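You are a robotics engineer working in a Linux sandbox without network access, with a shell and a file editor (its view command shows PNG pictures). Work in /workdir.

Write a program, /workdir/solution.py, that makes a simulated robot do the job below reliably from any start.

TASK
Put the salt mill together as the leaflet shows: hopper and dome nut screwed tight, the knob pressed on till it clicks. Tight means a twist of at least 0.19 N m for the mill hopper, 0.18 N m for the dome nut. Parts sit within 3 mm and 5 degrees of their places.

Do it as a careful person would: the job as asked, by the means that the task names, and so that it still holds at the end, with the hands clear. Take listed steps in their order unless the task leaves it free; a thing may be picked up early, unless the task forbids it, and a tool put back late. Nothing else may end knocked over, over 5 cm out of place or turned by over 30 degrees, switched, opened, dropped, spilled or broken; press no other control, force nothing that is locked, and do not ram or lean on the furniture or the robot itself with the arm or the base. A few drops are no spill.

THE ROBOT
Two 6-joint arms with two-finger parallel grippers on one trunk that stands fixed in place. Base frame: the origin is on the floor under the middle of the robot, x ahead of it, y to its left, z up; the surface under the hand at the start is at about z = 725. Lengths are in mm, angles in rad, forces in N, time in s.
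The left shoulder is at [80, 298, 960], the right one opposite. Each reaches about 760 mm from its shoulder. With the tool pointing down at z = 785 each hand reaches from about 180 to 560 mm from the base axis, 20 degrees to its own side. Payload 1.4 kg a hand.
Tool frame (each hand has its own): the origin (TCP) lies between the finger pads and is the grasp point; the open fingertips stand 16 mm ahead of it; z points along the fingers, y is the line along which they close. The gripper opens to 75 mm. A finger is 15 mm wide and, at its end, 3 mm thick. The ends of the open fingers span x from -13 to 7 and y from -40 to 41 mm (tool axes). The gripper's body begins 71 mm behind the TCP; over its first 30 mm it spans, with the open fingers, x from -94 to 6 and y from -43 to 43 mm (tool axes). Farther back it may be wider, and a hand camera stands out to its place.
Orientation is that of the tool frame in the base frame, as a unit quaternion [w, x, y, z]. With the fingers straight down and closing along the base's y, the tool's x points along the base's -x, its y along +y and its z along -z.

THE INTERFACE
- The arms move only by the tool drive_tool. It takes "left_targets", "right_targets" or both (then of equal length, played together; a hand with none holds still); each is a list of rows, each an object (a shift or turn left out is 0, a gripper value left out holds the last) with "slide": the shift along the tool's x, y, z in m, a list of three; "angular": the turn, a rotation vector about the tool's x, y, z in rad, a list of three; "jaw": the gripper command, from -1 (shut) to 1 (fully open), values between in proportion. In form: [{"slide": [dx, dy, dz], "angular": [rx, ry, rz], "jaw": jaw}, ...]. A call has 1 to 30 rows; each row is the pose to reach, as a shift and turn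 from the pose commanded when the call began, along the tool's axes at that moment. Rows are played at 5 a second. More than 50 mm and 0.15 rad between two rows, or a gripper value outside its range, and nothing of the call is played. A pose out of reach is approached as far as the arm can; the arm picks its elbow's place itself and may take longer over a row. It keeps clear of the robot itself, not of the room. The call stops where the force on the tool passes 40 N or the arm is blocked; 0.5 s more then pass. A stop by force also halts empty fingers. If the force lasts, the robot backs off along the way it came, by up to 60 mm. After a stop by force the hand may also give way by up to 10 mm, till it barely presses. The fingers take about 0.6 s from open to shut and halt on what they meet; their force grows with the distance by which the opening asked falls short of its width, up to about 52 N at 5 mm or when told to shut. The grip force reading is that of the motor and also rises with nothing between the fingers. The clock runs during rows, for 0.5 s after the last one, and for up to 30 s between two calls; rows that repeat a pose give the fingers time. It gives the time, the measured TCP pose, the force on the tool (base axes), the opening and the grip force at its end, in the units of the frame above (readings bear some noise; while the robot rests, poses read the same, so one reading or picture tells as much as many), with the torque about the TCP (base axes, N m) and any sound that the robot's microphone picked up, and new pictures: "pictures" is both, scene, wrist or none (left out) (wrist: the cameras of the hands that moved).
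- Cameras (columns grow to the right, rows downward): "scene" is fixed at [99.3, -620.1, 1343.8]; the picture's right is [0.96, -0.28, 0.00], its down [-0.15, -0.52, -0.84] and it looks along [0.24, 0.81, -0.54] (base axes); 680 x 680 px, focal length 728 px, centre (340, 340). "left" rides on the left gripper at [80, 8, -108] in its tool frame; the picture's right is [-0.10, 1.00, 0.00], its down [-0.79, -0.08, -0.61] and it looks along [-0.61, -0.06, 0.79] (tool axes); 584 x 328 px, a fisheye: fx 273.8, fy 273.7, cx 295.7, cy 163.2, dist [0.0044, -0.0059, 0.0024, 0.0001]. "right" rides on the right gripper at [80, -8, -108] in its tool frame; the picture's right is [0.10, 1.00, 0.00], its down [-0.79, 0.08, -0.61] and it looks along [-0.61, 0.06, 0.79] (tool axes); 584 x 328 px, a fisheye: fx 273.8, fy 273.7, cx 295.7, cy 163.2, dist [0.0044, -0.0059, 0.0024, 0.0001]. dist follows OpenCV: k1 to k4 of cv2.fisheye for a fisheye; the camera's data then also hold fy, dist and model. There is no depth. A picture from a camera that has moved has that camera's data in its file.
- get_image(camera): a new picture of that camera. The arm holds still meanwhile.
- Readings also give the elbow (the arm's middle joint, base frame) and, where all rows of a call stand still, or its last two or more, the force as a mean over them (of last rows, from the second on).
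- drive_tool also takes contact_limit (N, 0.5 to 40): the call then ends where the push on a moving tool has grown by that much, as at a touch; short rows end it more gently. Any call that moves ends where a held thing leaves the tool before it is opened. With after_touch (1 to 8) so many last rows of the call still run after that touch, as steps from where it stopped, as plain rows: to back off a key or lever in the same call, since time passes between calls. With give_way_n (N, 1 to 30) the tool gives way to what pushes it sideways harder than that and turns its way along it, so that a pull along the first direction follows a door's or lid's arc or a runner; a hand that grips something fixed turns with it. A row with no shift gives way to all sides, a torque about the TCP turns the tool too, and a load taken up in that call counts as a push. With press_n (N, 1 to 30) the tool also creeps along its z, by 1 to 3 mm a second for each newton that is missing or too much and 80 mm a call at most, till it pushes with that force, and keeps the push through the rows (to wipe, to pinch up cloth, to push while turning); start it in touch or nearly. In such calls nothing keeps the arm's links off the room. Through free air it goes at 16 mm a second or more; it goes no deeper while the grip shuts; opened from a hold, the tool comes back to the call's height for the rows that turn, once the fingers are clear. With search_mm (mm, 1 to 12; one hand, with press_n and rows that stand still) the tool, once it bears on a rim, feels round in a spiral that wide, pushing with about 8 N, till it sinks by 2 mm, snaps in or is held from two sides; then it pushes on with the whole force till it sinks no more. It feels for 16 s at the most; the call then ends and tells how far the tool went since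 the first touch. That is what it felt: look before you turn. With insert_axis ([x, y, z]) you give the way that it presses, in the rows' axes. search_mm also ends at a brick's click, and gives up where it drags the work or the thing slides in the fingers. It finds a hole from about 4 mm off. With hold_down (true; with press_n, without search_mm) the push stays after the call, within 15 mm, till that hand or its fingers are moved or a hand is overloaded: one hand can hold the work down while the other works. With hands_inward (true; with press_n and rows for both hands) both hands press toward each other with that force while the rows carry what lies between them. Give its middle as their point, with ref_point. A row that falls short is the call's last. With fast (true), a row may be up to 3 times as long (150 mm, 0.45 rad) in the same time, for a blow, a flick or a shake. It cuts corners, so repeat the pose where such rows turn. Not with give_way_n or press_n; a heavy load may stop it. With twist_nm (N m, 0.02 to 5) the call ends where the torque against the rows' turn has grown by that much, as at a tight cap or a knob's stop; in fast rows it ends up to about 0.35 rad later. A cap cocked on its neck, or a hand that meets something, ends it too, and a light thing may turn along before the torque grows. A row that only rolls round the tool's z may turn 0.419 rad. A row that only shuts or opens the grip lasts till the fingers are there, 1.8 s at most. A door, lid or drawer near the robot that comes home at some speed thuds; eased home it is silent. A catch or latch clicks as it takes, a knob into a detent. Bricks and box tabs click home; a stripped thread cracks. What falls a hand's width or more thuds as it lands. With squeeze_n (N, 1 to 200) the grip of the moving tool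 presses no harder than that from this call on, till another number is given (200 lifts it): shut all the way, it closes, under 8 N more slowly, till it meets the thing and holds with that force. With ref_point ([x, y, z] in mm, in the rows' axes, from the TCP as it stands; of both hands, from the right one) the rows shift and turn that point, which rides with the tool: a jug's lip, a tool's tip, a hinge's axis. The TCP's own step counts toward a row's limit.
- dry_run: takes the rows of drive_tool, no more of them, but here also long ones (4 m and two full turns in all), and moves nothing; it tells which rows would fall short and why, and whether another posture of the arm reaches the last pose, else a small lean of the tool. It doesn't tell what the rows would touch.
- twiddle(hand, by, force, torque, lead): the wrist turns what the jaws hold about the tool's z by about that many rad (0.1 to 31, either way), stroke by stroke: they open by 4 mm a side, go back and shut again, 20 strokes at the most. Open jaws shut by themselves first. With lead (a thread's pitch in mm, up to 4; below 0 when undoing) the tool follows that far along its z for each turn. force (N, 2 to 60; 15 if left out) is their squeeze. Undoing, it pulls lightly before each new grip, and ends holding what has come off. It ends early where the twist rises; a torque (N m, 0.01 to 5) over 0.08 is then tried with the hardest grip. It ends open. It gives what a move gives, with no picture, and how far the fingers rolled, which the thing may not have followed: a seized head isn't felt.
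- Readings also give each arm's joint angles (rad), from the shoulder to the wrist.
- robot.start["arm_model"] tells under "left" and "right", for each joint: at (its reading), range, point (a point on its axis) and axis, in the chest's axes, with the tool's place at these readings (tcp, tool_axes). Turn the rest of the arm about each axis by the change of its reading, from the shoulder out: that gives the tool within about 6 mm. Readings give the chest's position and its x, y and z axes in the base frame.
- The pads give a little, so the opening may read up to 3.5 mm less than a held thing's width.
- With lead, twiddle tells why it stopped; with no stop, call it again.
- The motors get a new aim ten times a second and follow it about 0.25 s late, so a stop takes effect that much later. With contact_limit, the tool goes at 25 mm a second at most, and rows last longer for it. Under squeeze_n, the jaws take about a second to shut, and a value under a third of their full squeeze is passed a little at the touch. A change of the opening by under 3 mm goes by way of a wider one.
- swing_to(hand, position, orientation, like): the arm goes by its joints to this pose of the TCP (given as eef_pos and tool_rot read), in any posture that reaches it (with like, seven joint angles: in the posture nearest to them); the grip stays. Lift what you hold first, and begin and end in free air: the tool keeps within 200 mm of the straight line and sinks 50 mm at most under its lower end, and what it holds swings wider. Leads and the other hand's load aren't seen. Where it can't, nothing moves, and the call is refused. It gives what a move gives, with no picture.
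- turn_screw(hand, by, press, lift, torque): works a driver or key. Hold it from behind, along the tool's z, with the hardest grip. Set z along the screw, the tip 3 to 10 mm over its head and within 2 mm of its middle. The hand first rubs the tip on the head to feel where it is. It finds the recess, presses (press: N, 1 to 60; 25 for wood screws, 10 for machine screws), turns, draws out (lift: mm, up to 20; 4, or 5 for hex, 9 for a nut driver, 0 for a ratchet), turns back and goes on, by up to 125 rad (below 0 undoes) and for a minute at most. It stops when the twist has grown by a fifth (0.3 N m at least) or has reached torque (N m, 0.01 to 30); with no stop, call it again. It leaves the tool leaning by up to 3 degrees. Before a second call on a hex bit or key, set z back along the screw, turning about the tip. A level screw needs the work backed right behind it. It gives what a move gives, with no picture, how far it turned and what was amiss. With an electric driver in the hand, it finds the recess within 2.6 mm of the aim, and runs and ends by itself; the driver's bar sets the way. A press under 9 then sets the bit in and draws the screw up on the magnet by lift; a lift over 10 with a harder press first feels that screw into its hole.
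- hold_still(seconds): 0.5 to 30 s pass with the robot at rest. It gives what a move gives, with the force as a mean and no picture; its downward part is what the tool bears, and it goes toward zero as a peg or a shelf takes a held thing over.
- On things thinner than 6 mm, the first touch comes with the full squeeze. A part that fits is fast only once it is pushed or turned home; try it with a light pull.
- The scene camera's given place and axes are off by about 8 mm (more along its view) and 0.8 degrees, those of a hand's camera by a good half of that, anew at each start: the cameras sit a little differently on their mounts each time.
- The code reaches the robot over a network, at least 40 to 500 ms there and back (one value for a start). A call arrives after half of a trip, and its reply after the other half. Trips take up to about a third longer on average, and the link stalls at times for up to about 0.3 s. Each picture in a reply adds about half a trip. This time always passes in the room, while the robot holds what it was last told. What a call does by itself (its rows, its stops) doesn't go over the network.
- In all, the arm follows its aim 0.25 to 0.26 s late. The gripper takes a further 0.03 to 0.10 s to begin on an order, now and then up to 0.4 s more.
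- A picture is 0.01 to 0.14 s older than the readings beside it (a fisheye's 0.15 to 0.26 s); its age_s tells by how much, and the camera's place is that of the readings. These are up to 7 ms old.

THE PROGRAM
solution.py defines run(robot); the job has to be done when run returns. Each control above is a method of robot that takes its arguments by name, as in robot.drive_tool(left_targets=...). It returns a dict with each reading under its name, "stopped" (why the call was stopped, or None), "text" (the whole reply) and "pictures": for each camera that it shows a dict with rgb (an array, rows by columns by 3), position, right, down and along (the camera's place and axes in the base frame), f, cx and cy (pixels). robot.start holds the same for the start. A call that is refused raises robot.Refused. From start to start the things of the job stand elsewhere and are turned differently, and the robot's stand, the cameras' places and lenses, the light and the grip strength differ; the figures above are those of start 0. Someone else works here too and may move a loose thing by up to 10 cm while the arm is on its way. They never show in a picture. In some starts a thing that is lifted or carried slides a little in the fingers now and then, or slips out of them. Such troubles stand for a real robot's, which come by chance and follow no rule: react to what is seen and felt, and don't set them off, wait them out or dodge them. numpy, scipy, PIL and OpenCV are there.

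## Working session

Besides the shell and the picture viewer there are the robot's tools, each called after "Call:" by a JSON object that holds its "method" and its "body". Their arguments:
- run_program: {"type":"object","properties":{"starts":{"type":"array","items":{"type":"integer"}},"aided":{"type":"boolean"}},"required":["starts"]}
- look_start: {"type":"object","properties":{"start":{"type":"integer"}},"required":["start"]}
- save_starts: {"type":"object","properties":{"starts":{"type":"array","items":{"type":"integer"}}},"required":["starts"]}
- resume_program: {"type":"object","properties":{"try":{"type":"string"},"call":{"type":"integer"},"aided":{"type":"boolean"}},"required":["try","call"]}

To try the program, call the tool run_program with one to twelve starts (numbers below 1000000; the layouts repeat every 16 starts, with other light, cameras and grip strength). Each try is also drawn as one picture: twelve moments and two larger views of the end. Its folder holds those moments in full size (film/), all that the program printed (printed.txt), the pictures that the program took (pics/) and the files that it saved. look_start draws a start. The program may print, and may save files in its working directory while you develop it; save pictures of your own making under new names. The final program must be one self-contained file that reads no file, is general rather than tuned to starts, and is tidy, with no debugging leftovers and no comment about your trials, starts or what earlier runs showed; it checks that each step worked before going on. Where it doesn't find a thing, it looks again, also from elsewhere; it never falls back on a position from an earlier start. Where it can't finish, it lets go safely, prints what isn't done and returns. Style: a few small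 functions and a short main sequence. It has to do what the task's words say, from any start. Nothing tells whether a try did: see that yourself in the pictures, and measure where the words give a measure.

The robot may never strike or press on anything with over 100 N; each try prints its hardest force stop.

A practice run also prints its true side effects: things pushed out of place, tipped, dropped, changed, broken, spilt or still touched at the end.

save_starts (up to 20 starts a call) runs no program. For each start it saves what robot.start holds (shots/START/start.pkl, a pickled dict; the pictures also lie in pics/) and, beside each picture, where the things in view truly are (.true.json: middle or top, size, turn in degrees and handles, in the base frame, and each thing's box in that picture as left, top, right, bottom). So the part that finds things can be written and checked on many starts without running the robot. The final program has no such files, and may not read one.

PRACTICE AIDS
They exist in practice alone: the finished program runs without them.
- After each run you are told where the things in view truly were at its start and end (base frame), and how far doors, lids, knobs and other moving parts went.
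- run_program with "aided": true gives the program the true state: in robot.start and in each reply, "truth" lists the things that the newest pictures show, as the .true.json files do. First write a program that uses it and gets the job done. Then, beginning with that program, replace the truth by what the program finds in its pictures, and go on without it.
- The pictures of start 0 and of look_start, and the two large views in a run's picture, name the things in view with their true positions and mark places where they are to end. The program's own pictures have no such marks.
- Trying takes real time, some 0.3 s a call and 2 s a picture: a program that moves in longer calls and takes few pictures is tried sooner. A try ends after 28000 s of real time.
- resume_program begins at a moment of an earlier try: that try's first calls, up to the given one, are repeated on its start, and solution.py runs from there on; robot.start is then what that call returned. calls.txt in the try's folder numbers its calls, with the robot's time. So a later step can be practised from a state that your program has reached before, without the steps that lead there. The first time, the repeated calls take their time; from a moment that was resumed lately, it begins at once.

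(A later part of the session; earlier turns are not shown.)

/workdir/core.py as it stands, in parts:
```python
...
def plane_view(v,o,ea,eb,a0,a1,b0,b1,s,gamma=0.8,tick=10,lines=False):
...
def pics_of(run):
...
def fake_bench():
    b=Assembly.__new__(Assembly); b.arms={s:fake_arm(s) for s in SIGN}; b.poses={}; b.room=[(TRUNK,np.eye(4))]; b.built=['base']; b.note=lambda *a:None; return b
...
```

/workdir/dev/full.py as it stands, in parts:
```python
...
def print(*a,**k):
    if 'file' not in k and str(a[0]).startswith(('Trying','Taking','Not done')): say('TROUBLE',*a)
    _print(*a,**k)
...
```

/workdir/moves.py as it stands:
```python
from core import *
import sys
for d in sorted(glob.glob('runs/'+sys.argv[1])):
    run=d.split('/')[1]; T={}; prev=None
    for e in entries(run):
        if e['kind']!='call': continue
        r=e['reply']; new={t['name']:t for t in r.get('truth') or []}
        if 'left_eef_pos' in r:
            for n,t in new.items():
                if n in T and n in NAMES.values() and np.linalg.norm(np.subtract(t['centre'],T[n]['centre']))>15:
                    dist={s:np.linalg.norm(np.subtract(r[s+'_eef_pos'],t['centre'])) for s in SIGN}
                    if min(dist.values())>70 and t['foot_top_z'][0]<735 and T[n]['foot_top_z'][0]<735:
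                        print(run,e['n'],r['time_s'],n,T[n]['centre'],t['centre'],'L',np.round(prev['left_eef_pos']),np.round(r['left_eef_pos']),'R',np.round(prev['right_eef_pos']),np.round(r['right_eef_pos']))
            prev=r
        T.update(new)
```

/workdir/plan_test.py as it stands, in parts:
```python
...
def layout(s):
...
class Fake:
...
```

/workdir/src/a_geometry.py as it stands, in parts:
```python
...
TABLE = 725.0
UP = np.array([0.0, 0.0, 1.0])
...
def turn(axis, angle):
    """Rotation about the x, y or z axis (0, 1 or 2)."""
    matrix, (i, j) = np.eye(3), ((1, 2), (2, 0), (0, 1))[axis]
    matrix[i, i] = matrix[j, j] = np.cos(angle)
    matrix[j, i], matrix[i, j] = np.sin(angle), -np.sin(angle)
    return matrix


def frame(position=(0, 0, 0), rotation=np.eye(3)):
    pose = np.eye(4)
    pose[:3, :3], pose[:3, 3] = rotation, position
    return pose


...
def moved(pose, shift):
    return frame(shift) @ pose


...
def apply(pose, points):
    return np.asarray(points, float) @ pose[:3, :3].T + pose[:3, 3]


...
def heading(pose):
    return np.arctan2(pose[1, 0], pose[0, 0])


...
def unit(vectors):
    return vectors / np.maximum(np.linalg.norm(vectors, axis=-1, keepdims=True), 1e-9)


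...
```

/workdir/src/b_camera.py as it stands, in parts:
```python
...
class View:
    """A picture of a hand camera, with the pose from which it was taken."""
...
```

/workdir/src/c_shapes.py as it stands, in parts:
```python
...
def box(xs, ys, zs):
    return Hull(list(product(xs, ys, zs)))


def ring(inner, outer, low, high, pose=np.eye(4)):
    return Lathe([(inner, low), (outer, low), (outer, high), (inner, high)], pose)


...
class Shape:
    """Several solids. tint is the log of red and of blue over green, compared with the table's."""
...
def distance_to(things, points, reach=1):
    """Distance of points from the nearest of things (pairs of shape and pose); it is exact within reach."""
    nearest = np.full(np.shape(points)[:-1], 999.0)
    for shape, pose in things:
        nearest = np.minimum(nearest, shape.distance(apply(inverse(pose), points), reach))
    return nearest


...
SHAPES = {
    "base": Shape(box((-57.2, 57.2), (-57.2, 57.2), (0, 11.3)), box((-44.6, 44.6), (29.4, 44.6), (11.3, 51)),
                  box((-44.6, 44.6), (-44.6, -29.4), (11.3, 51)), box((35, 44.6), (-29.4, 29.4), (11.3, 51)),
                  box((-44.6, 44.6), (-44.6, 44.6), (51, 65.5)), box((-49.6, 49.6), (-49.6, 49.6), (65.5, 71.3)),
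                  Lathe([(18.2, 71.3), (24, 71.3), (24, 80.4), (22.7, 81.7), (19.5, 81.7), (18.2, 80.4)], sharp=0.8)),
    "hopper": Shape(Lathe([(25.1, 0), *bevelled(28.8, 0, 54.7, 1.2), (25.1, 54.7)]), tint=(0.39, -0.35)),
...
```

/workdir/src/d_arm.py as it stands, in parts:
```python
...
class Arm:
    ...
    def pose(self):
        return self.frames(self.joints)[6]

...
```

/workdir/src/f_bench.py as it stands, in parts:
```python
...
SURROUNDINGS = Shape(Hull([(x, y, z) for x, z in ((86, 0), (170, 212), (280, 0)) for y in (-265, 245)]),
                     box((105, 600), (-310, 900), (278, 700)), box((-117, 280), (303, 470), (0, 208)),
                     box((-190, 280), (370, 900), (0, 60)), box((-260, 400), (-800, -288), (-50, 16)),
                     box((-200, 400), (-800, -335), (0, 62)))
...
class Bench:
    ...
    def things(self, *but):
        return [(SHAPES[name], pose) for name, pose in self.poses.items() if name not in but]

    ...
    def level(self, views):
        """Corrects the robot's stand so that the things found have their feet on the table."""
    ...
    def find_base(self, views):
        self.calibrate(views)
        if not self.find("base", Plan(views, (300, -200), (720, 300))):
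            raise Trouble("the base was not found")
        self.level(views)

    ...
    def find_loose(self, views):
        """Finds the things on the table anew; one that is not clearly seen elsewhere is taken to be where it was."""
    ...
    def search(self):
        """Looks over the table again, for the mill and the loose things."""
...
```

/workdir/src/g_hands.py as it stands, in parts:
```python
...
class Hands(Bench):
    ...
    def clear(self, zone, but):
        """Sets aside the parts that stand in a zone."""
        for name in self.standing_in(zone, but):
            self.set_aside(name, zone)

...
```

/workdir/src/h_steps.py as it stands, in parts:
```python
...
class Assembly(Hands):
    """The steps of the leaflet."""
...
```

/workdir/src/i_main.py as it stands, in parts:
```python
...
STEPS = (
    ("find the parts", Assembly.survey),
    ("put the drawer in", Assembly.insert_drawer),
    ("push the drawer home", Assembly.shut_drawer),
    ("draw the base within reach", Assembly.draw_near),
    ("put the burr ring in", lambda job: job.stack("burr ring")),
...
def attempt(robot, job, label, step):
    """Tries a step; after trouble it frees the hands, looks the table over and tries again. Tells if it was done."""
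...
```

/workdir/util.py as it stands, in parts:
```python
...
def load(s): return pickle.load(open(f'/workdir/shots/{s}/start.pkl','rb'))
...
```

Call:
{"method": "run_program", "body": {"starts": [92,93,94,95,96,97,98,99,100,101,102,103], "aided": true}}

```text
start 92: the program ran to its end; ended at 1199 s after 592 calls; force stops 0; side effects: none; picture: runs/028_start92/film.png
truly, at the start (base frame, mm): mill drawer middle [425.0, 193.0, 746.0], turned -53.0 degrees; burr ring middle [613.0, 127.0, 735.0], turned -86.0 degrees; mill spindle middle [540.0, 202.0, 791.0], turned -99.0 degrees; hopper lid middle [397.0, -228.0, 737.0], turned 147.0 degrees; thrust collar middle [400.0, -145.0, 729.0], turned 134.0 degrees; mill crank middle [479.0, -212.0, 735.0], turned -79.0 degrees; mill hopper middle [372.0, -60.0, 752.0], turned -168.0 degrees; dome nut middle [609.0, -132.0, 735.0], turned -124.0 degrees; crank knob middle [389.0, 59.0, 742.0], turned -30.0 degrees; ale bottle middle [465.0, 340.0, 828.0], turned -104.0 degrees; handle end cap middle [380.0, 395.0, 734.0], turned -90.0 degrees; ale bottle middle [465.0, 440.0, 828.0], turned -82.0 degrees; spindle rest middle [540.0, 202.0, 733.0], turned -99.0 degrees; ale bottle middle [570.0, 340.0, 828.0], turned -95.0 degrees; salt mill base middle [550.0, 5.0, 766.0], turned -90.0 degrees; ale bottle middle [570.0, 440.0, 828.0], turned -70.0 degrees
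truly, at the end (base frame, mm): mill drawer middle [446.0, 21.0, 758.0], turned -84.0 degrees; hopper lid middle [464.0, 23.0, 858.0], turned 170.0 degrees; thrust collar middle [464.0, 23.0, 879.0], turned -37.0 degrees; mill crank middle [468.0, -11.0, 894.0], turned -83.0 degrees; mill hopper middle [464.0, 24.0, 825.0], turned -174.0 degrees; dome nut middle [464.0, 23.0, 906.0], turned 15.0 degrees; crank knob middle [472.0, -46.0, 907.0], turned 34.0 degrees; ale bottle middle [465.0, 340.0, 828.0], turned -104.0 degrees; ale bottle middle [465.0, 440.0, 828.0], turned -82.0 degrees; handle end cap middle [380.0, 395.0, 734.0], turned -90.0 degrees; ale bottle middle [570.0, 340.0, 828.0], turned -95.0 degrees; ale bottle middle [570.0, 440.0, 828.0], turned -70.0 degrees; spindle rest middle [536.0, 203.0, 733.0], turned -99.0 degrees; caddy base middle [515.0, 615.0, 736.0], turned -90.0 degrees; linen tray middle [648.0, -487.0, 762.0], turned -90.0 degrees
ALL DONE
[592 1199s] END real 1881 cpu 78

start 93: the program ran to its end; ended at 1230 s after 652 calls; force stops 0; side effects: none; picture: runs/028_start93/film.png
truly, at the start (base frame, mm): mill drawer middle [293.0, 133.0, 746.0], turned 92.0 degrees; burr ring middle [483.0, 190.0, 735.0], turned -102.0 degrees; mill spindle middle [398.0, 204.0, 791.0], turned -84.0 degrees; hopper lid middle [321.0, 46.0, 737.0], turned 102.0 degrees; thrust collar middle [255.0, -44.0, 729.0], turned -157.0 degrees; mill crank middle [461.0, -47.0, 735.0], turned -18.0 degrees; mill hopper middle [347.0, 299.0, 752.0], turned -125.0 degrees; dome nut middle [286.0, -149.0, 735.0], turned -94.0 degrees; crank knob middle [347.0, -70.0, 742.0], turned 143.0 degrees; ale bottle middle [365.0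, 390.0, 828.0], turned -104.0 degrees; spindle rest middle [398.0, 204.0, 733.0], turned -84.0 degrees; ale bottle middle [470.0, 390.0, 828.0], turned -95.0 degrees; salt mill base middle [450.0, 55.0, 766.0], turned -90.0 degrees; ale bottle middle [365.0, 490.0, 828.0], turned -82.0 degrees; handle end cap middle [280.0, 445.0, 734.0], turned -90.0 degrees; ale bottle middle [470.0, 490.0, 828.0], turned -70.0 degrees
truly, at the end (base frame, mm): mill drawer middle [392.0, 33.0, 758.0], turned -93.0 degrees; hopper lid middle [411.0, 31.0, 858.0], turned 89.0 degrees; thrust collar middle [411.0, 32.0, 879.0], turned 124.0 degrees; mill crank middle [410.0, -3.0, 894.0], turned -92.0 degrees; mill hopper middle [411.0, 32.0, 825.0], turned 135.0 degrees; dome nut middle [411.0, 31.0, 906.0], turned 67.0 degrees; crank knob middle [409.0, -38.0, 907.0], turned 162.0 degrees; ale bottle middle [365.0, 390.0, 828.0], turned -104.0 degrees; ale bottle middle [365.0, 490.0, 828.0], turned -82.0 degrees; ale bottle middle [470.0, 390.0, 828.0], turned -95.0 degrees; ale bottle middle [470.0, 490.0, 828.0], turned -70.0 degrees; handle end cap middle [280.0, 445.0, 734.0], turned -90.0 degrees; spindle rest middle [395.0, 205.0, 733.0], turned -84.0 degrees; linen tray middle [548.0, -437.0, 762.0], turned -90.0 degrees; steel mixing bowl middle [700.0, 480.0, 1112.0], turned 90.0 degrees; salt mill base middle [411.0, 32.0, 766.0], turned -93.0 degrees
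ALL DONE
[652 1230s] END real 1895 cpu 87

start 94: the program ran to its end; ended at 668 s after 318 calls; force stops 0; side effects: none; picture: runs/028_start94/film.png
truly, at the start (base frame, mm): mill drawer middle [420.0, 157.0, 746.0], turned -168.0 degrees; burr ring middle [581.0, 158.0, 735.0], turned -103.0 degrees; mill spindle middle [560.0, 256.0, 791.0], turned -105.0 degrees; hopper lid middle [461.0, -65.0, 737.0], turned 34.0 degrees; thrust collar middle [578.0, -80.0, 729.0], turned 135.0 degrees; mill crank middle [441.0, -164.0, 735.0], turned 1.0 degrees; mill hopper middle [432.0, 307.0, 752.0], turned 177.0 degrees; dome nut middle [385.0, -63.0, 735.0], turned 47.0 degrees; crank knob middle [432.0, 50.0, 742.0], turned 76.0 degrees; ale bottle middle [465.0, 390.0, 828.0], turned -104.0 degrees; handle end cap middle [380.0, 445.0, 734.0], turned -90.0 degrees; ale bottle middle [465.0, 490.0, 828.0], turned -82.0 degrees; ale bottle middle [570.0, 390.0, 828.0], turned -95.0 degrees; spindle rest middle [560.0, 256.0, 733.0], turned -105.0 degrees; salt mill base middle [550.0, 55.0, 766.0], turned -90.0 degrees; ale bottle middle [570.0, 490.0, 828.0], turned -70.0 degrees
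truly, at the end (base frame, mm): mill drawer middle [440.0, 34.0, 758.0], turned -90.0 degrees; burr ring middle [458.0, 35.0, 807.0], turned -112.0 degrees; mill spindle middle [459.0, 34.0, 847.0], turned -133.0 degrees; hopper lid middle [554.0, -163.0, 737.0], turned 34.0 degrees; thrust collar middle [578.0, -80.0, 729.0], turned 135.0 degrees; mill crank middle [441.0, -164.0, 735.0], turned 1.0 degrees; mill hopper middle [500.0, 324.0, 752.0], turned 179.0 degrees; dome nut middle [385.0, -63.0, 735.0], turned 47.0 degrees; crank knob middle [504.0, 180.0, 742.0], turned 76.0 degrees; ale bottle middle [465.0, 390.0, 828.0], turned -104.0 degrees; ale bottle middle [465.0, 490.0, 828.0], turned -82.0 degrees; handle end cap middle [380.0, 445.0, 734.0], turned -90.0 degrees; ale bottle middle [570.0, 390.0, 828.0], turned -95.0 degrees; ale bottle middle [570.0, 490.0, 828.0], turned -70.0 degrees; spindle rest middle [554.0, 257.0, 733.0], turned -105.0 degrees; salt mill base middle [458.0, 34.0, 766.0], turned -90.0 degrees
Trying to put the hopper on: the hopper is not where it was seen
Trying to put the hopper on: the hopper is out of reach
Trying to put the hopper on: the hopper is out of reach
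Trying to put the hopper on: the hopper is out of reach
Trying to put the hopper on: the hopper is out of reach
Not done: put the hopper on
[318 668s] END real 771 cpu 78

start 95: the program ran to its end; ended at 1376 s after 640 calls; force stops 0; side effects: none; picture: runs/028_start95/film.png
truly, at the start (base frame, mm): mill drawer middle [298.0, 129.0, 746.0], turned -89.0 degrees; burr ring middle [492.0, 116.0, 735.0], turned -122.0 degrees; mill spindle middle [400.0, 236.0, 791.0], turned -129.0 degrees; hopper lid middle [406.0, -145.0, 737.0], turned -28.0 degrees; thrust collar middle [289.0, -228.0, 729.0], turned 53.0 degrees; mill crank middle [318.0, -7.0, 735.0], turned 146.0 degrees; mill hopper middle [298.0, 216.0, 752.0], turned 103.0 degrees; dome nut middle [294.0, -164.0, 735.0], turned -45.0 degrees; crank knob middle [295.0, -99.0, 742.0], turned -41.0 degrees; ale bottle middle [365.0, 340.0, 828.0], turned -104.0 degrees; salt mill base middle [450.0, 5.0, 766.0], turned -90.0 degrees; spindle rest middle [400.0, 236.0, 733.0], turned -129.0 degrees; ale bottle middle [470.0, 340.0, 828.0], turned -95.0 degrees; ale bottle middle [365.0, 440.0, 828.0], turned -82.0 degrees; handle end cap middle [280.0, 395.0, 734.0], turned -90.0 degrees; ale bottle middle [470.0, 440.0, 828.0], turned -70.0 degrees
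truly, at the end (base frame, mm): mill drawer middle [384.0, 6.0, 758.0], turned -90.0 degrees; mill spindle middle [403.0, 6.0, 848.0], turned 15.0 degrees; hopper lid middle [403.0, 6.0, 858.0], turned -11.0 degrees; thrust collar middle [403.0, 5.0, 880.0], turned -107.0 degrees; mill crank middle [402.0, -30.0, 893.0], turned -91.0 degrees; mill hopper middle [403.0, 7.0, 825.0], turned 102.0 degrees; dome nut middle [403.0, 4.0, 906.0], turned 52.0 degrees; crank knob middle [401.0, -66.0, 906.0], turned -73.0 degrees; ale bottle middle [365.0, 340.0, 828.0], turned -104.0 degrees; ale bottle middle [365.0, 440.0, 828.0], turned -82.0 degrees; ale bottle middle [470.0, 340.0, 828.0], turned -95.0 degrees; handle end cap middle [280.0, 395.0, 734.0], turned -90.0 degrees; ale bottle middle [470.0, 440.0, 828.0], turned -70.0 degrees; spindle rest middle [398.0, 237.0, 733.0], turned -129.0 degrees; linen tray middle [548.0, -487.0, 762.0], turned -90.0 degrees; caddy base middle [415.0, 615.0, 736.0], turned -90.0 degrees
ALL DONE
[640 1376s] END real 1940 cpu 84

start 96: the program ran to its end; ended at 1406 s after 650 calls; force stops 0; side effects: none; picture: runs/028_start96/film.png
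truly, at the start (base frame, mm): mill drawer middle [287.0, 266.0, 746.0], turned -164.0 degrees; burr ring middle [379.0, 165.0, 735.0], turned -90.0 degrees; mill spindle middle [386.0, 281.0, 791.0], turned -80.0 degrees; hopper lid middle [465.0, -87.0, 737.0], turned -145.0 degrees; thrust collar middle [266.0, -101.0, 729.0], turned 71.0 degrees; mill crank middle [382.0, -79.0, 735.0], turned -107.0 degrees; mill hopper middle [303.0, 149.0, 752.0], turned 112.0 degrees; dome nut middle [294.0, 32.0, 735.0], turned -20.0 degrees; crank knob middle [506.0, -179.0, 742.0], turned -73.0 degrees; ale bottle middle [365.0, 390.0, 828.0], turned -104.0 degrees; spindle rest middle [386.0, 281.0, 733.0], turned -80.0 degrees; ale bottle middle [470.0, 390.0, 828.0], turned -95.0 degrees; salt mill base middle [450.0, 55.0, 766.0], turned -90.0 degrees; ale bottle middle [365.0, 490.0, 828.0], turned -82.0 degrees; handle end cap middle [280.0, 445.0, 734.0], turned -90.0 degrees; ale bottle middle [470.0, 490.0, 828.0], turned -70.0 degrees
truly, at the end (base frame, mm): mill drawer middle [387.0, 25.0, 758.0], turned -91.0 degrees; hopper lid middle [405.0, 24.0, 858.0], turned -126.0 degrees; thrust collar middle [405.0, 24.0, 879.0], turned -147.0 degrees; mill crank middle [403.0, -10.0, 894.0], turned -92.0 degrees; mill hopper middle [405.0, 24.0, 825.0], turned 99.0 degrees; dome nut middle [405.0, 24.0, 906.0], turned 7.0 degrees; crank knob middle [402.0, -46.0, 907.0], turned -53.0 degrees; ale bottle middle [365.0, 390.0, 828.0], turned -104.0 degrees; ale bottle middle [365.0, 490.0, 828.0], turned -82.0 degrees; ale bottle middle [470.0, 390.0, 828.0], turned -95.0 degrees; ale bottle middle [470.0, 490.0, 828.0], turned -70.0 degrees; handle end cap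 middle [280.0, 445.0, 734.0], turned -90.0 degrees; spindle rest middle [384.0, 281.0, 733.0], turned -80.0 degrees; linen tray middle [548.0, -437.0, 762.0], turned -90.0 degrees; steel mixing bowl middle [700.0, 480.0, 1112.0], turned 90.0 degrees; salt mill base middle [405.0, 24.0, 766.0], turned -91.0 degrees
ALL DONE
[650 1406s] END real 2096 cpu 84

start 97: the program ran to its end; ended at 1424 s after 691 calls; force stops 0; side effects: none; picture: runs/028_start97/film.png
truly, at the start (base frame, mm): mill drawer middle [468.0, 88.0, 746.0], turned 14.0 degrees; burr ring middle [552.0, 51.0, 735.0], turned -93.0 degrees; mill spindle middle [568.0, 190.0, 791.0], turned -101.0 degrees; hopper lid middle [365.0, 41.0, 737.0], turned 8.0 degrees; thrust collar middle [461.0, -284.0, 729.0], turned 138.0 degrees; mill crank middle [453.0, -217.0, 735.0], turned -172.0 degrees; mill hopper middle [373.0, 249.0, 752.0], turned -93.0 degrees; dome nut middle [354.0, -151.0, 735.0], turned 80.0 degrees; crank knob middle [424.0, -43.0, 742.0], turned 160.0 degrees; ale bottle middle [465.0, 290.0, 828.0], turned -104.0 degrees; salt mill base middle [550.0, -45.0, 766.0], turned -90.0 degrees; handle end cap middle [380.0, 345.0, 734.0], turned -90.0 degrees; ale bottle middle [465.0, 390.0, 828.0], turned -82.0 degrees; ale bottle middle [570.0, 290.0, 828.0], turned -95.0 degrees; spindle rest middle [568.0, 190.0, 733.0], turned -101.0 degrees; ale bottle middle [570.0, 390.0, 828.0], turned -70.0 degrees
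truly, at the end (base frame, mm): mill drawer middle [431.0, 19.0, 758.0], turned -94.0 degrees; mill spindle middle [449.0, 17.0, 848.0], turned 73.0 degrees; hopper lid middle [449.0, 17.0, 858.0], turned 23.0 degrees; thrust collar middle [450.0, 17.0, 879.0], turned 10.0 degrees; mill crank middle [447.0, -17.0, 894.0], turned -93.0 degrees; mill hopper middle [449.0, 17.0, 825.0], turned -136.0 degrees; dome nut middle [449.0, 17.0, 906.0], turned -145.0 degrees; crank knob middle [445.0, -53.0, 907.0], turned 154.0 degrees; ale bottle middle [465.0, 390.0, 828.0], turned -82.0 degrees; ale bottle middle [465.0, 290.0, 828.0], turned -104.0 degrees; handle end cap middle [380.0, 345.0, 734.0], turned -90.0 degrees; ale bottle middle [570.0, 390.0, 828.0], turned -70.0 degrees; ale bottle middle [570.0, 290.0, 828.0], turned -95.0 degrees; caddy base middle [515.0, 565.0, 736.0], turned -90.0 degrees; spindle rest middle [567.0, 190.0, 733.0], turned -101.0 degrees
Trying to put the drawer in: the knob is not where it was seen
ALL DONE
[691 1424s] END real 1955 cpu 96

start 98: the program ran to its end; ended at 1218 s after 662 calls; force stops 0; side effects: none; picture: runs/028_start98/film.png
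truly, at the start (base frame, mm): mill drawer middle [452.0, 102.0, 746.0], turned -83.0 degrees; burr ring middle [579.0, 133.0, 735.0], turned -91.0 degrees; mill spindle middle [609.0, 238.0, 791.0], turned -102.0 degrees; hopper lid middle [620.0, -117.0, 737.0], turned -18.0 degrees; thrust collar middle [441.0, -67.0, 729.0], turned 90.0 degrees; mill crank middle [522.0, -156.0, 735.0], turned 13.0 degrees; mill hopper middle [399.0, 5.0, 752.0], turned 120.0 degrees; dome nut middle [508.0, 210.0, 735.0], turned 42.0 degrees; crank knob middle [417.0, -143.0, 742.0], turned -131.0 degrees; handle end cap middle [430.0, 395.0, 734.0], turned -90.0 degrees; ale bottle middle [515.0, 440.0, 828.0], turned -82.0 degrees; ale bottle middle [515.0, 340.0, 828.0], turned -104.0 degrees; salt mill base middle [600.0, 5.0, 766.0], turned -90.0 degrees; ale bottle middle [620.0, 440.0, 828.0], turned -70.0 degrees; caddy base middle [565.0, 615.0, 736.0], turned -90.0 degrees; ale bottle middle [620.0, 340.0, 828.0], turned -95.0 degrees
truly, at the end (base frame, mm): mill drawer middle [443.0, 11.0, 758.0], turned -88.0 degrees; mill spindle middle [461.0, 11.0, 848.0], turned 77.0 degrees; hopper lid middle [461.0, 11.0, 858.0], turned 2.0 degrees; thrust collar middle [461.0, 12.0, 879.0], turned -54.0 degrees; mill crank middle [462.0, -23.0, 894.0], turned -89.0 degrees; mill hopper middle [461.0, 11.0, 825.0], turned 112.0 degrees; dome nut middle [461.0, 11.0, 906.0], turned 144.0 degrees; crank knob middle [462.0, -59.0, 907.0], turned -96.0 degrees; ale bottle middle [515.0, 340.0, 828.0], turned -104.0 degrees; ale bottle middle [515.0, 440.0, 828.0], turned -82.0 degrees; handle end cap middle [430.0, 395.0, 734.0], turned -90.0 degrees; ale bottle middle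 [620.0, 340.0, 828.0], turned -95.0 degrees; ale bottle middle [620.0, 440.0, 828.0], turned -70.0 degrees; spindle rest middle [603.0, 239.0, 733.0], turned -103.0 degrees; salt mill base middle [461.0, 11.0, 766.0], turned -88.0 degrees
Trying to put the burr ring in: the burr ring is not where it was seen
ALL DONE
[662 1218s] END real 1855 cpu 88

start 99: the program ran to its end; ended at 1124 s after 620 calls; force stops 0; side effects: none; picture: runs/028_start99/film.png
truly, at the start (base frame, mm): mill drawer middle [378.0, 130.0, 746.0], turned -90.0 degrees; burr ring middle [521.0, 164.0, 735.0], turned -93.0 degrees; mill spindle middle [442.0, 223.0, 791.0], turned -79.0 degrees; hopper lid middle [363.0, -94.0, 737.0], turned -114.0 degrees; thrust collar middle [537.0, -201.0, 729.0], turned -24.0 degrees; mill crank middle [426.0, -209.0, 735.0], turned 19.0 degrees; mill hopper middle [354.0, 214.0, 752.0], turned 5.0 degrees; dome nut middle [304.0, 60.0, 735.0], turned -65.0 degrees; crank knob middle [326.0, -189.0, 742.0], turned -23.0 degrees; ale bottle middle [415.0, 340.0, 828.0], turned -104.0 degrees; spindle rest middle [442.0, 223.0, 733.0], turned -79.0 degrees; salt mill base middle [500.0, 5.0, 766.0], turned -90.0 degrees; ale bottle middle [520.0, 340.0, 828.0], turned -95.0 degrees; handle end cap middle [330.0, 395.0, 734.0], turned -90.0 degrees; ale bottle middle [415.0, 440.0, 828.0], turned -82.0 degrees; ale bottle middle [520.0, 440.0, 828.0], turned -70.0 degrees
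truly, at the end (base frame, mm): mill drawer middle [436.0, 26.0, 758.0], turned -87.0 degrees; mill spindle middle [455.0, 28.0, 848.0], turned 81.0 degrees; hopper lid middle [455.0, 28.0, 858.0], turned -92.0 degrees; thrust collar middle [455.0, 28.0, 879.0], turned 168.0 degrees; mill crank middle [458.0, -6.0, 894.0], turned -85.0 degrees; mill hopper middle [454.0, 28.0, 825.0], turned -17.0 degrees; dome nut middle [455.0, 28.0, 906.0], turned 59.0 degrees; crank knob middle [461.0, -42.0, 907.0], turned -29.0 degrees; ale bottle middle [415.0, 340.0, 828.0], turned -104.0 degrees; ale bottle middle [415.0, 440.0, 828.0], turned -82.0 degrees; handle end cap middle [330.0, 395.0, 734.0], turned -90.0 degrees; ale bottle middle [520.0, 340.0, 828.0], turned -95.0 degrees; ale bottle middle [520.0, 440.0, 828.0], turned -70.0 degrees; spindle rest middle [441.0, 223.0, 733.0], turned -79.0 degrees; linen tray middle [598.0, -487.0, 762.0], turned -90.0 degrees; caddy base middle [465.0, 615.0, 736.0], turned -90.0 degrees
Trying to put the burr ring in: the knob is not where it was seen
ALL DONE
[620 1124s] END real 1768 cpu 87

start 100: the program ran to its end; ended at 1359 s after 717 calls; force stops 0; side effects: none; picture: runs/028_start100/film.png
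truly, at the start (base frame, mm): mill drawer middle [366.0, 278.0, 746.0], turned -38.0 degrees; burr ring middle [540.0, 279.0, 735.0], turned -92.0 degrees; mill spindle middle [523.0, 370.0, 791.0], turned -101.0 degrees; hopper lid middle [366.0, 82.0, 737.0], turned -85.0 degrees; thrust collar middle [366.0, 157.0, 729.0], turned -31.0 degrees; mill crank middle [444.0, -3.0, 735.0], turned -110.0 degrees; mill hopper middle [412.0, 396.0, 752.0], turned -6.0 degrees; dome nut middle [319.0, -75.0, 735.0], turned -70.0 degrees; crank knob middle [383.0, -38.0, 742.0], turned 114.0 degrees; ale bottle middle [415.0, 490.0, 828.0], turned -104.0 degrees; salt mill base middle [500.0, 155.0, 766.0], turned -90.0 degrees; spindle rest middle [523.0, 370.0, 733.0], turned -101.0 degrees; handle end cap middle [330.0, 545.0, 734.0], turned -90.0 degrees; ale bottle middle [520.0, 490.0, 828.0], turned -95.0 degrees; ale bottle middle [415.0, 590.0, 828.0], turned -82.0 degrees; ale bottle middle [520.0, 590.0, 828.0], turned -70.0 degrees
truly, at the end (base frame, mm): mill drawer middle [440.0, 11.0, 758.0], turned -86.0 degrees; hopper lid middle [458.0, 13.0, 858.0], turned -74.0 degrees; thrust collar middle [458.0, 13.0, 879.0], turned 171.0 degrees; mill crank middle [460.0, -21.0, 894.0], turned -86.0 degrees; mill hopper middle [458.0, 13.0, 825.0], turned -138.0 degrees; dome nut middle [458.0, 13.0, 906.0], turned 103.0 degrees; crank knob middle [463.0, -57.0, 907.0], turned 130.0 degrees; ale bottle middle [415.0, 490.0, 828.0], turned -104.0 degrees; ale bottle middle [520.0, 490.0, 828.0], turned -95.0 degrees; ale bottle middle [415.0, 590.0, 828.0], turned -82.0 degrees; handle end cap middle [330.0, 545.0, 734.0], turned -90.0 degrees; spindle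 rest middle [515.0, 368.0, 733.0], turned -101.0 degrees; ale bottle middle [520.0, 590.0, 828.0], turned -70.0 degrees; linen tray middle [598.0, -337.0, 762.0], turned -90.0 degrees
ALL DONE
[717 1359s] END real 1963 cpu 88

start 101: the program ran to its end; ended at 1456 s after 624 calls; force stops 0; side effects: none; picture: runs/028_start101/film.png
truly, at the start (base frame, mm): mill drawer middle [346.0, 32.0, 746.0], turned 83.0 degrees; burr ring middle [527.0, 160.0, 735.0], turned -86.0 degrees; mill spindle middle [406.0, 151.0, 791.0], turned -91.0 degrees; hopper lid middle [492.0, -139.0, 737.0], turned -62.0 degrees; thrust collar middle [374.0, -249.0, 729.0], turned -37.0 degrees; mill crank middle [423.0, -163.0, 735.0], turned 90.0 degrees; mill hopper middle [317.0, 296.0, 752.0], turned 6.0 degrees; dome nut middle [335.0, -171.0, 735.0], turned 54.0 degrees; crank knob middle [385.0, -69.0, 742.0], turned -133.0 degrees; salt mill base middle [500.0, 5.0, 766.0], turned -90.0 degrees; spindle rest middle [406.0, 151.0, 733.0], turned -91.0 degrees; ale bottle middle [415.0, 340.0, 828.0], turned -104.0 degrees; leaflet middle [667.0, 35.0, 830.0], turned -93.0 degrees; handle end cap middle [330.0, 395.0, 734.0], turned -90.0 degrees; ale bottle middle [520.0, 340.0, 828.0], turned -95.0 degrees; ale bottle middle [415.0, 440.0, 828.0], turned -82.0 degrees
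truly, at the end (base frame, mm): mill drawer middle [440.0, 20.0, 758.0], turned -87.0 degrees; hopper lid middle [459.0, 22.0, 858.0], turned -35.0 degrees; thrust collar middle [458.0, 22.0, 879.0], turned 79.0 degrees; mill crank middle [460.0, -12.0, 894.0], turned -87.0 degrees; mill hopper middle [458.0, 22.0, 825.0], turned -79.0 degrees; dome nut middle [458.0, 22.0, 906.0], turned -169.0 degrees; crank knob middle [461.0, -48.0, 907.0], turned -143.0 degrees; ale bottle middle [415.0, 340.0, 828.0], turned -104.0 degrees; ale bottle middle [415.0, 440.0, 828.0], turned -82.0 degrees; handle end cap middle [330.0, 395.0, 734.0], turned -90.0 degrees; ale bottle middle [520.0, 340.0, 828.0], turned -95.0 degrees; ale bottle middle [520.0, 440.0, 828.0], turned -70.0 degrees; spindle rest middle [404.0, 152.0, 733.0], turned -91.0 degrees; linen tray middle [598.0, -487.0, 762.0], turned -90.0 degrees; caddy base middle [465.0, 615.0, 736.0], turned -90.0 degrees
ALL DONE
[624 1455s] END real 2090 cpu 84

start 102: the program ran to its end; ended at 1297 s after 693 calls; force stops 0; side effects: none; picture: runs/028_start102/film.png
truly, at the start (base frame, mm): mill drawer middle [474.0, 154.0, 746.0], turned 38.0 degrees; burr ring middle [656.0, 101.0, 735.0], turned -76.0 degrees; mill spindle middle [618.0, 200.0, 791.0], turned -117.0 degrees; hopper lid middle [570.0, -121.0, 737.0], turned 149.0 degrees; thrust collar middle [422.0, -192.0, 729.0], turned -13.0 degrees; mill crank middle [467.0, 45.0, 735.0], turned -23.0 degrees; mill hopper middle [471.0, -74.0, 752.0], turned -52.0 degrees; dome nut middle [517.0, -204.0, 735.0], turned 142.0 degrees; crank knob middle [460.0, -248.0, 742.0], turned 12.0 degrees; ale bottle middle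 [515.0, 340.0, 828.0], turned -104.0 degrees; handle end cap middle [430.0, 395.0, 734.0], turned -90.0 degrees; salt mill base middle [600.0, 5.0, 766.0], turned -90.0 degrees; spindle rest middle [618.0, 200.0, 733.0], turned -117.0 degrees; ale bottle middle [515.0, 440.0, 828.0], turned -82.0 degrees; ale bottle middle [620.0, 340.0, 828.0], turned -95.0 degrees
truly, at the end (base frame, mm): mill drawer middle [450.0, 23.0, 758.0], turned -93.0 degrees; mill spindle middle [470.0, 21.0, 848.0], turned 73.0 degrees; hopper lid middle [469.0, 21.0, 858.0], turned -178.0 degrees; thrust collar middle [470.0, 22.0, 879.0], turned -149.0 degrees; mill crank middle [468.0, -13.0, 894.0], turned -93.0 degrees; mill hopper middle [469.0, 22.0, 825.0], turned -40.0 degrees; dome nut middle [470.0, 21.0, 906.0], turned -55.0 degrees; crank knob middle [466.0, -48.0, 907.0], turned 101.0 degrees; ale bottle middle [515.0, 340.0, 828.0], turned -104.0 degrees; ale bottle middle [515.0, 440.0, 828.0], turned -82.0 degrees; handle end cap middle [430.0, 395.0, 734.0], turned -90.0 degrees; ale bottle middle [620.0, 340.0, 828.0], turned -95.0 degrees; ale bottle middle [620.0, 440.0, 828.0], turned -70.0 degrees; spindle rest middle [614.0, 201.0, 733.0], turned -117.0 degrees
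ALL DONE
[693 1297s] END real 2001 cpu 86

start 103: the program ran to its end; ended at 1353 s after 642 calls; force stops 0; side effects: none; picture: runs/028_start103/film.png
truly, at the start (base frame, mm): mill drawer middle [353.0, 148.0, 746.0], turned -104.0 degrees; burr ring middle [480.0, 157.0, 735.0], turned -116.0 degrees; mill spindle middle [471.0, 279.0, 791.0], turned -66.0 degrees; hopper lid middle [437.0, -97.0, 737.0], turned -34.0 degrees; thrust collar middle [308.0, -45.0, 729.0], turned -139.0 degrees; mill crank middle [371.0, 50.0, 735.0], turned 25.0 degrees; mill hopper middle [386.0, 291.0, 752.0], turned -179.0 degrees; dome nut middle [296.0, 231.0, 735.0], turned -178.0 degrees; crank knob middle [314.0, -159.0, 742.0], turned -62.0 degrees; ale bottle middle [415.0, 390.0, 828.0], turned -104.0 degrees; spindle rest middle [471.0, 279.0, 733.0], turned -66.0 degrees; salt mill base middle [500.0, 55.0, 766.0], turned -90.0 degrees; ale bottle middle [520.0, 390.0, 828.0], turned -95.0 degrees; handle end cap middle [330.0, 445.0, 734.0], turned -90.0 degrees; ale bottle middle [415.0, 490.0, 828.0], turned -82.0 degrees; linen tray middle [598.0, -437.0, 762.0], turned -90.0 degrees
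truly, at the end (base frame, mm): mill drawer middle [432.0, 16.0, 758.0], turned -85.0 degrees; hopper lid middle [451.0, 16.0, 858.0], turned -18.0 degrees; thrust collar middle [451.0, 17.0, 879.0], turned 89.0 degrees; mill crank middle [454.0, -17.0, 894.0], turned -85.0 degrees; mill hopper middle [451.0, 16.0, 825.0], turned 71.0 degrees; dome nut middle [451.0, 17.0, 906.0], turned -31.0 degrees; crank knob middle [457.0, -53.0, 907.0], turned -69.0 degrees; ale bottle middle [415.0, 390.0, 828.0], turned -104.0 degrees; ale bottle middle [415.0, 490.0, 828.0], turned -82.0 degrees; handle end cap middle [330.0, 445.0, 734.0], turned -90.0 degrees; ale bottle middle [520.0, 390.0, 828.0], turned -95.0 degrees; ale bottle middle [520.0, 490.0, 828.0], turned -70.0 degrees; spindle rest middle [469.0, 280.0, 733.0], turned -66.0 degrees; linen tray middle [598.0, -437.0, 762.0], turned -90.0 degrees; caddy base middle [465.0, 665.0, 736.0], turned -90.0 degrees
Trying to put the drawer in: the drawer is not where it was seen
ALL DONE
[642 1353s] END real 1950 cpu 88
```

```bash
cd /workdir; ./py moves.py '028_*' | cut -c1-110; for r in runs/028_*; do grep -h " check " $r/trace.txt; done | python3 -c "
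import sys,re,numpy as np,collections
D=collections.defaultdict(list)
for l in sys.stdin:
    m=re.search(r'check (.*) (\[.*\])',l); D[m[1]].append(max(eval(m[2])))
for n,v in D.items():
    v=np.array(v); print(n,len(v),'unseen %.2f'%(v==-1).mean(),np.sort(v[v>-1])[:6])"; grep -B1 TROUBLE runs/028_start9[79]/trace.txt | cut -c1-150; python3 -c "
import json,glob
T={}
for f in glob.glob('shots/0/pics/*.true.json')+glob.glob('runs/028_start96/pics/0[0-2]*.true.json'):
    X=json.load(open(f)); X=X['things'] if isinstance(X,dict) and 'things' in X else X
    for t in X: T[t['name']]=t
for n,t in T.items():
    if 'mill' not in n: print(n,{k:v for k,v in t.items() if k in('centre','size','yaw','foot_top_z')})"; sed -n 68,80p plan_test.py | cut -c1-250
```

```text
028_start102 165 309.9 salt mill base [600.0, 5.0, 766.0] [481.0, 14.0, 766.0] L [ 307.  355. 1026.] [ 306.  3
028_start103 70 159.1 mill drawer [353.0, 148.0, 746.0] [346.0, 71.0, 746.0] L [ 288.  356. 1019.] [343. 156. 
028_start94 204 393.9 mill hopper [432.0, 307.0, 752.0] [500.0, 324.0, 752.0] L [ 352.  301. 1008.] [437. 299.
028_start97 52 126.5 crank knob [424.0, -43.0, 742.0] [375.0, -47.0, 742.0] L [ 290.  351. 1019.] [ 290.  351.
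028_start98 137 257.7 burr ring [579.0, 133.0, 735.0] [484.0, 128.0, 735.0] L [454.   5. 870.] [575. 134. 788.
hopper 71 unseen 0.52 [0.54 0.56 0.57 0.58 0.59 0.62]
drawer 12 unseen 0.25 [0.53 0.63 0.68 0.7  0.7  0.71]
burr ring 49 unseen 0.35 [0.52 0.55 0.63 0.66 0.67 0.68]
collar 93 unseen 0.25 [0.72 0.77 0.78 0.81 0.81 0.81]
crank 101 unseen 0.24 [0.5  0.55 0.56 0.57 0.59 0.6 ]
spindle rest 143 unseen 0.56 [0.61 0.64 0.65 0.66 0.68 0.7 ]
dome nut 119 unseen 0.28 [0.47 0.62 0.63 0.65 0.67 0.68]
knob 128 unseen 0.22 [0.36 0.46 0.46 0.48 0.49 0.53]
lid 80 unseen 0.16 [0.68 0.71 0.73 0.74 0.74 0.75]
runs/028_start97/trace.txt-[53 126s]    measure knob 1 q0.09 d [ 2.7 -2.3  0. ] r [ 0.  0. -0.] at [434.2 -49.6 725. ] -0 sup [85] true([375.0, -47.0]
runs/028_start97/trace.txt:[53 126s] TROUBLE Trying to put the drawer in: the knob is not where it was seen
--
runs/028_start99/trace.txt-[106 199s]    check knob [0.36]
runs/028_start99/trace.txt:[106 199s] TROUBLE Trying to put the burr ring in: the knob is not where it was seen
burr ring {'centre': [379.0, 165.0, 735.0], 'size': [36.0, 36.0, 20.0], 'yaw': -90.0, 'foot_top_z': [725.0, 745.0]}
hopper lid {'centre': [465.0, -87.0, 737.0], 'size': [58.0, 58.0, 24.0], 'yaw': -145.0, 'foot_top_z': [725.0, 749.0]}
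thrust collar {'centre': [266.0, -101.0, 729.0], 'size': [34.0, 34.0, 9.0], 'yaw': 71.0, 'foot_top_z': [725.0, 734.0]}
dome nut {'centre': [294.0, 32.0, 735.0], 'size': [26.0, 26.0, 20.0], 'yaw': -20.0, 'foot_top_z': [725.0, 745.0]}
crank knob {'centre': [505.0, -179.0, 742.0], 'size': [29.0, 29.0, 34.0], 'yaw': -73.0, 'foot_top_z': [725.0, 759.0]}
ale bottle {'centre': [470.0, 490.0, 828.0], 'size': [60.0, 60.0, 206.0], 'yaw': -70.0, 'foot_top_z': [725.0, 931.0]}
spindle rest {'centre': [386.0, 281.0, 733.0], 'size': [60.0, 60.0, 16.0], 'yaw': -80.0, 'foot_top_z': [725.0, 741.0]}
handle end cap {'centre': [280.0, 445.0, 734.0], 'size': [30.0, 30.0, 19.0], 'yaw': -90.0, 'foot_top_z': [725.0, 744.0]}
    miss=[n for n in NAMES if n not in b.poses]
    if seed is not None:
        rng=np.random.default_rng(seed); b.poses={n:moved(p,np.r_[rng.normal(size=2)*[5,5],0]*0+np.r_[np.random.default_rng(seed).normal(size=2)*8,0]) for n,p in b.poses.items()}; b.origin=b.poses['base'][:2,3].copy(); b.room[1]=(SURROUNDINGS,frame((
    for label,step in STEPS[1:upto]:
        if not attempt(robot,b,label,step): LOG.append('FAILED '+label); break
    if os.environ.get('CARRY'): print('    ',', '.join(CARRY))
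    CARRY.clear(); print(s,miss or '',' '.join(LOG),'| %d calls %.0fs cpu %.0f'%(robot.n,robot.t,time.time()-t),flush=True)
if __name__=='__main__':
    for s in eval(sys.argv[1]): test(s,*map(eval,sys.argv[2:]))
```

```bash
cd /workdir; cat > t.py <<'E'
from core import *
run='028_start97'
views=[View(sd,p,op,np.zeros(6),np.eye(4)) for n,sd,p,op in pics_of(run)[:22]]
b=fake_bench(); b.built={'base':np.eye(4)}; b.find_base(views); o=b.poses['base'][:3,3]
ims=[plane_view(views[k],o,(0,-1,0),(1,0,0),-520,380,-300,200,0.9,tick=50) for k in (0,10,14,16)]
cv2.imwrite('v/a.png',np.vstack([np.hstack(ims[:2]),np.hstack(ims[2:])])[...,::-1])
E
./py t.py
```

```text
(no output)
```

View /workdir/v/a.png

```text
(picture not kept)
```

```bash
cd /workdir; cat > t.py <<'E'
from core import *
run='028_start97'
views=[View(sd,p,op,np.zeros(6),np.eye(4)) for n,sd,p,op in pics_of(run)[:22]]
b=fake_bench(); b.built={'base':np.eye(4)}; b.find_base(views); b.origin=b.poses['base'][:2,3]; b.find_loose(views); b.level(views); o=b.poses['base'][:3,3]
ims=[]
for k in (0,1,3,4,14,21):
    v=views[k]; c=o+[-85,335,0]; d=unit(np.r_[c[:2]-v.pose[:2,3],0]); r=np.cross(d,UP)
    ims.append(plane_view(v,c,r,UP,-55,55,-10,230,2.4,tick=10))
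cv2.imwrite('v/a.png',np.hstack(ims)[...,::-1])
E
./py t.py
```

```text
(no output)
```

View /workdir/v/a.png

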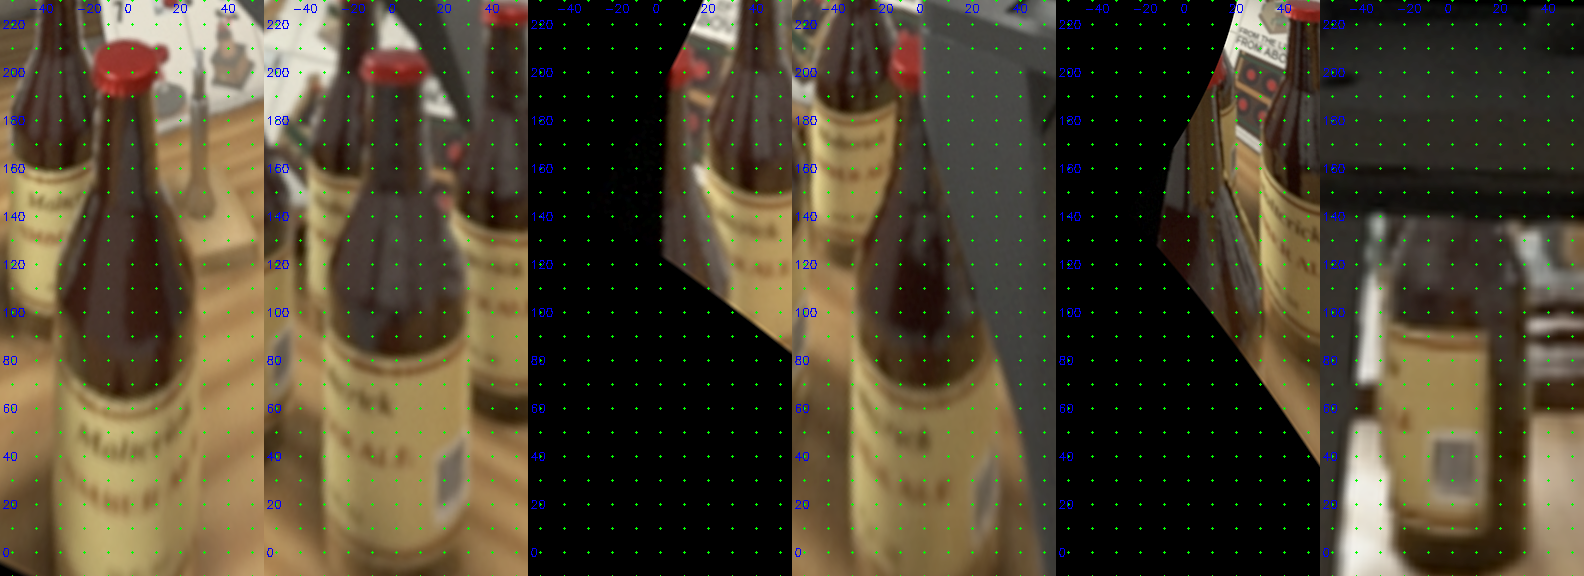

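```bash
cd /workdir; cat > move_test.py <<'E'
"a part is displaced just before its step; can the planner still fetch it?"
from plan_test import *
import plan_test as P, copy, io, contextlib
TRUE=Shape(*[ring(0,30,0,120,frame((x,y,0))) for x in(-85,20) for y in(335,435)],ring(0,15,0,19,frame((-170,390,0))),box((98,200),(-240,260),(0,200)))
PART={1:'drawer',4:'burr ring',6:'hopper',8:'lid',9:'collar',10:'crank',11:'dome nut',13:'knob'}
def displaced(b,name,around,rng):
    sh=SHAPES[name]
    for _ in range(300):
        p=moved(around,rng.uniform(45,100)*turn(2,rng.uniform(0,7))[0]); pts=apply(p,sh.inside); rel=pts[:,:2]-b.origin
        if distance_to(b.things(name)+[(TRUE,frame((*b.origin,TABLE)))],pts,40).min()>11 and rel[:,0].min()>-228 and rel[:,1].min()>-273: return p
class Done(Exception): pass
def go(s,count):
    robot=Fake(); b=Assembly(robot); b.poses=layout(s); first=dict(b.poses); b.origin=b.poses['base'][:2,3].copy(); b.room.append((SURROUNDINGS,frame((*b.origin,TABLE)))); n=bad=0
    for k,(label,step) in list(enumerate(STEPS))[1:14]:
        for j in range(count*(k in PART)*(2 if k in(1,6) else 1)):
            rng=np.random.default_rng([s,k,j]); name=PART[k]
            c=copy.deepcopy(b,{id(x):x for x,_ in b.room}); p=displaced(c,name,first[name],rng)
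            if p is None: continue
            c.poses[name]=p; LOG.clear(); out=io.StringIO(); n+=1
            def stop(*a): raise Done
            c.watch=c.sight_in=stop; t=time.time()
            try:
                with contextlib.redirect_stdout(out): ok=attempt(robot,c,label,step)
            except Done: ok=True
            bad+=not ok
            if not ok or out.getvalue(): print(s,j,name,'ok' if ok else 'FAIL','o',b.origin,'rel',(p[:2,3]-b.origin).round(),round(np.degrees(heading(p))),' '.join(LOG)[:60],set(l.split(': ')[1] for l in out.getvalue().splitlines()),'%.0fs'%(time.time()-t),flush=True)
        attempt(robot,b,label,step)
    print('layout',s,'bad',bad,'of',n,flush=True)
if __name__=='__main__':
    for s in eval(sys.argv[1]): go(s,int(sys.argv[2]))
E
export OMP_NUM_THREADS=1 OPENBLAS_NUM_THREADS=1; time (./py move_test.py "range(8)" 6 > v/p1.txt 2>&1 &  ./py move_test.py "range(8,16)" 6 > v/p2.txt 2>&1; wait); cat v/p1.txt v/p2.txt | grep -v ^layout | cut -c1-190;  cat v/p1.txt v/p2.txt | awk '/^layout/{a+=$4;b+=$6}END{print a,b}'
```

```text
Still running in the background as job /tmp/bash_jobs.1000/1fd3ed494bf3 (pid 3454).
```

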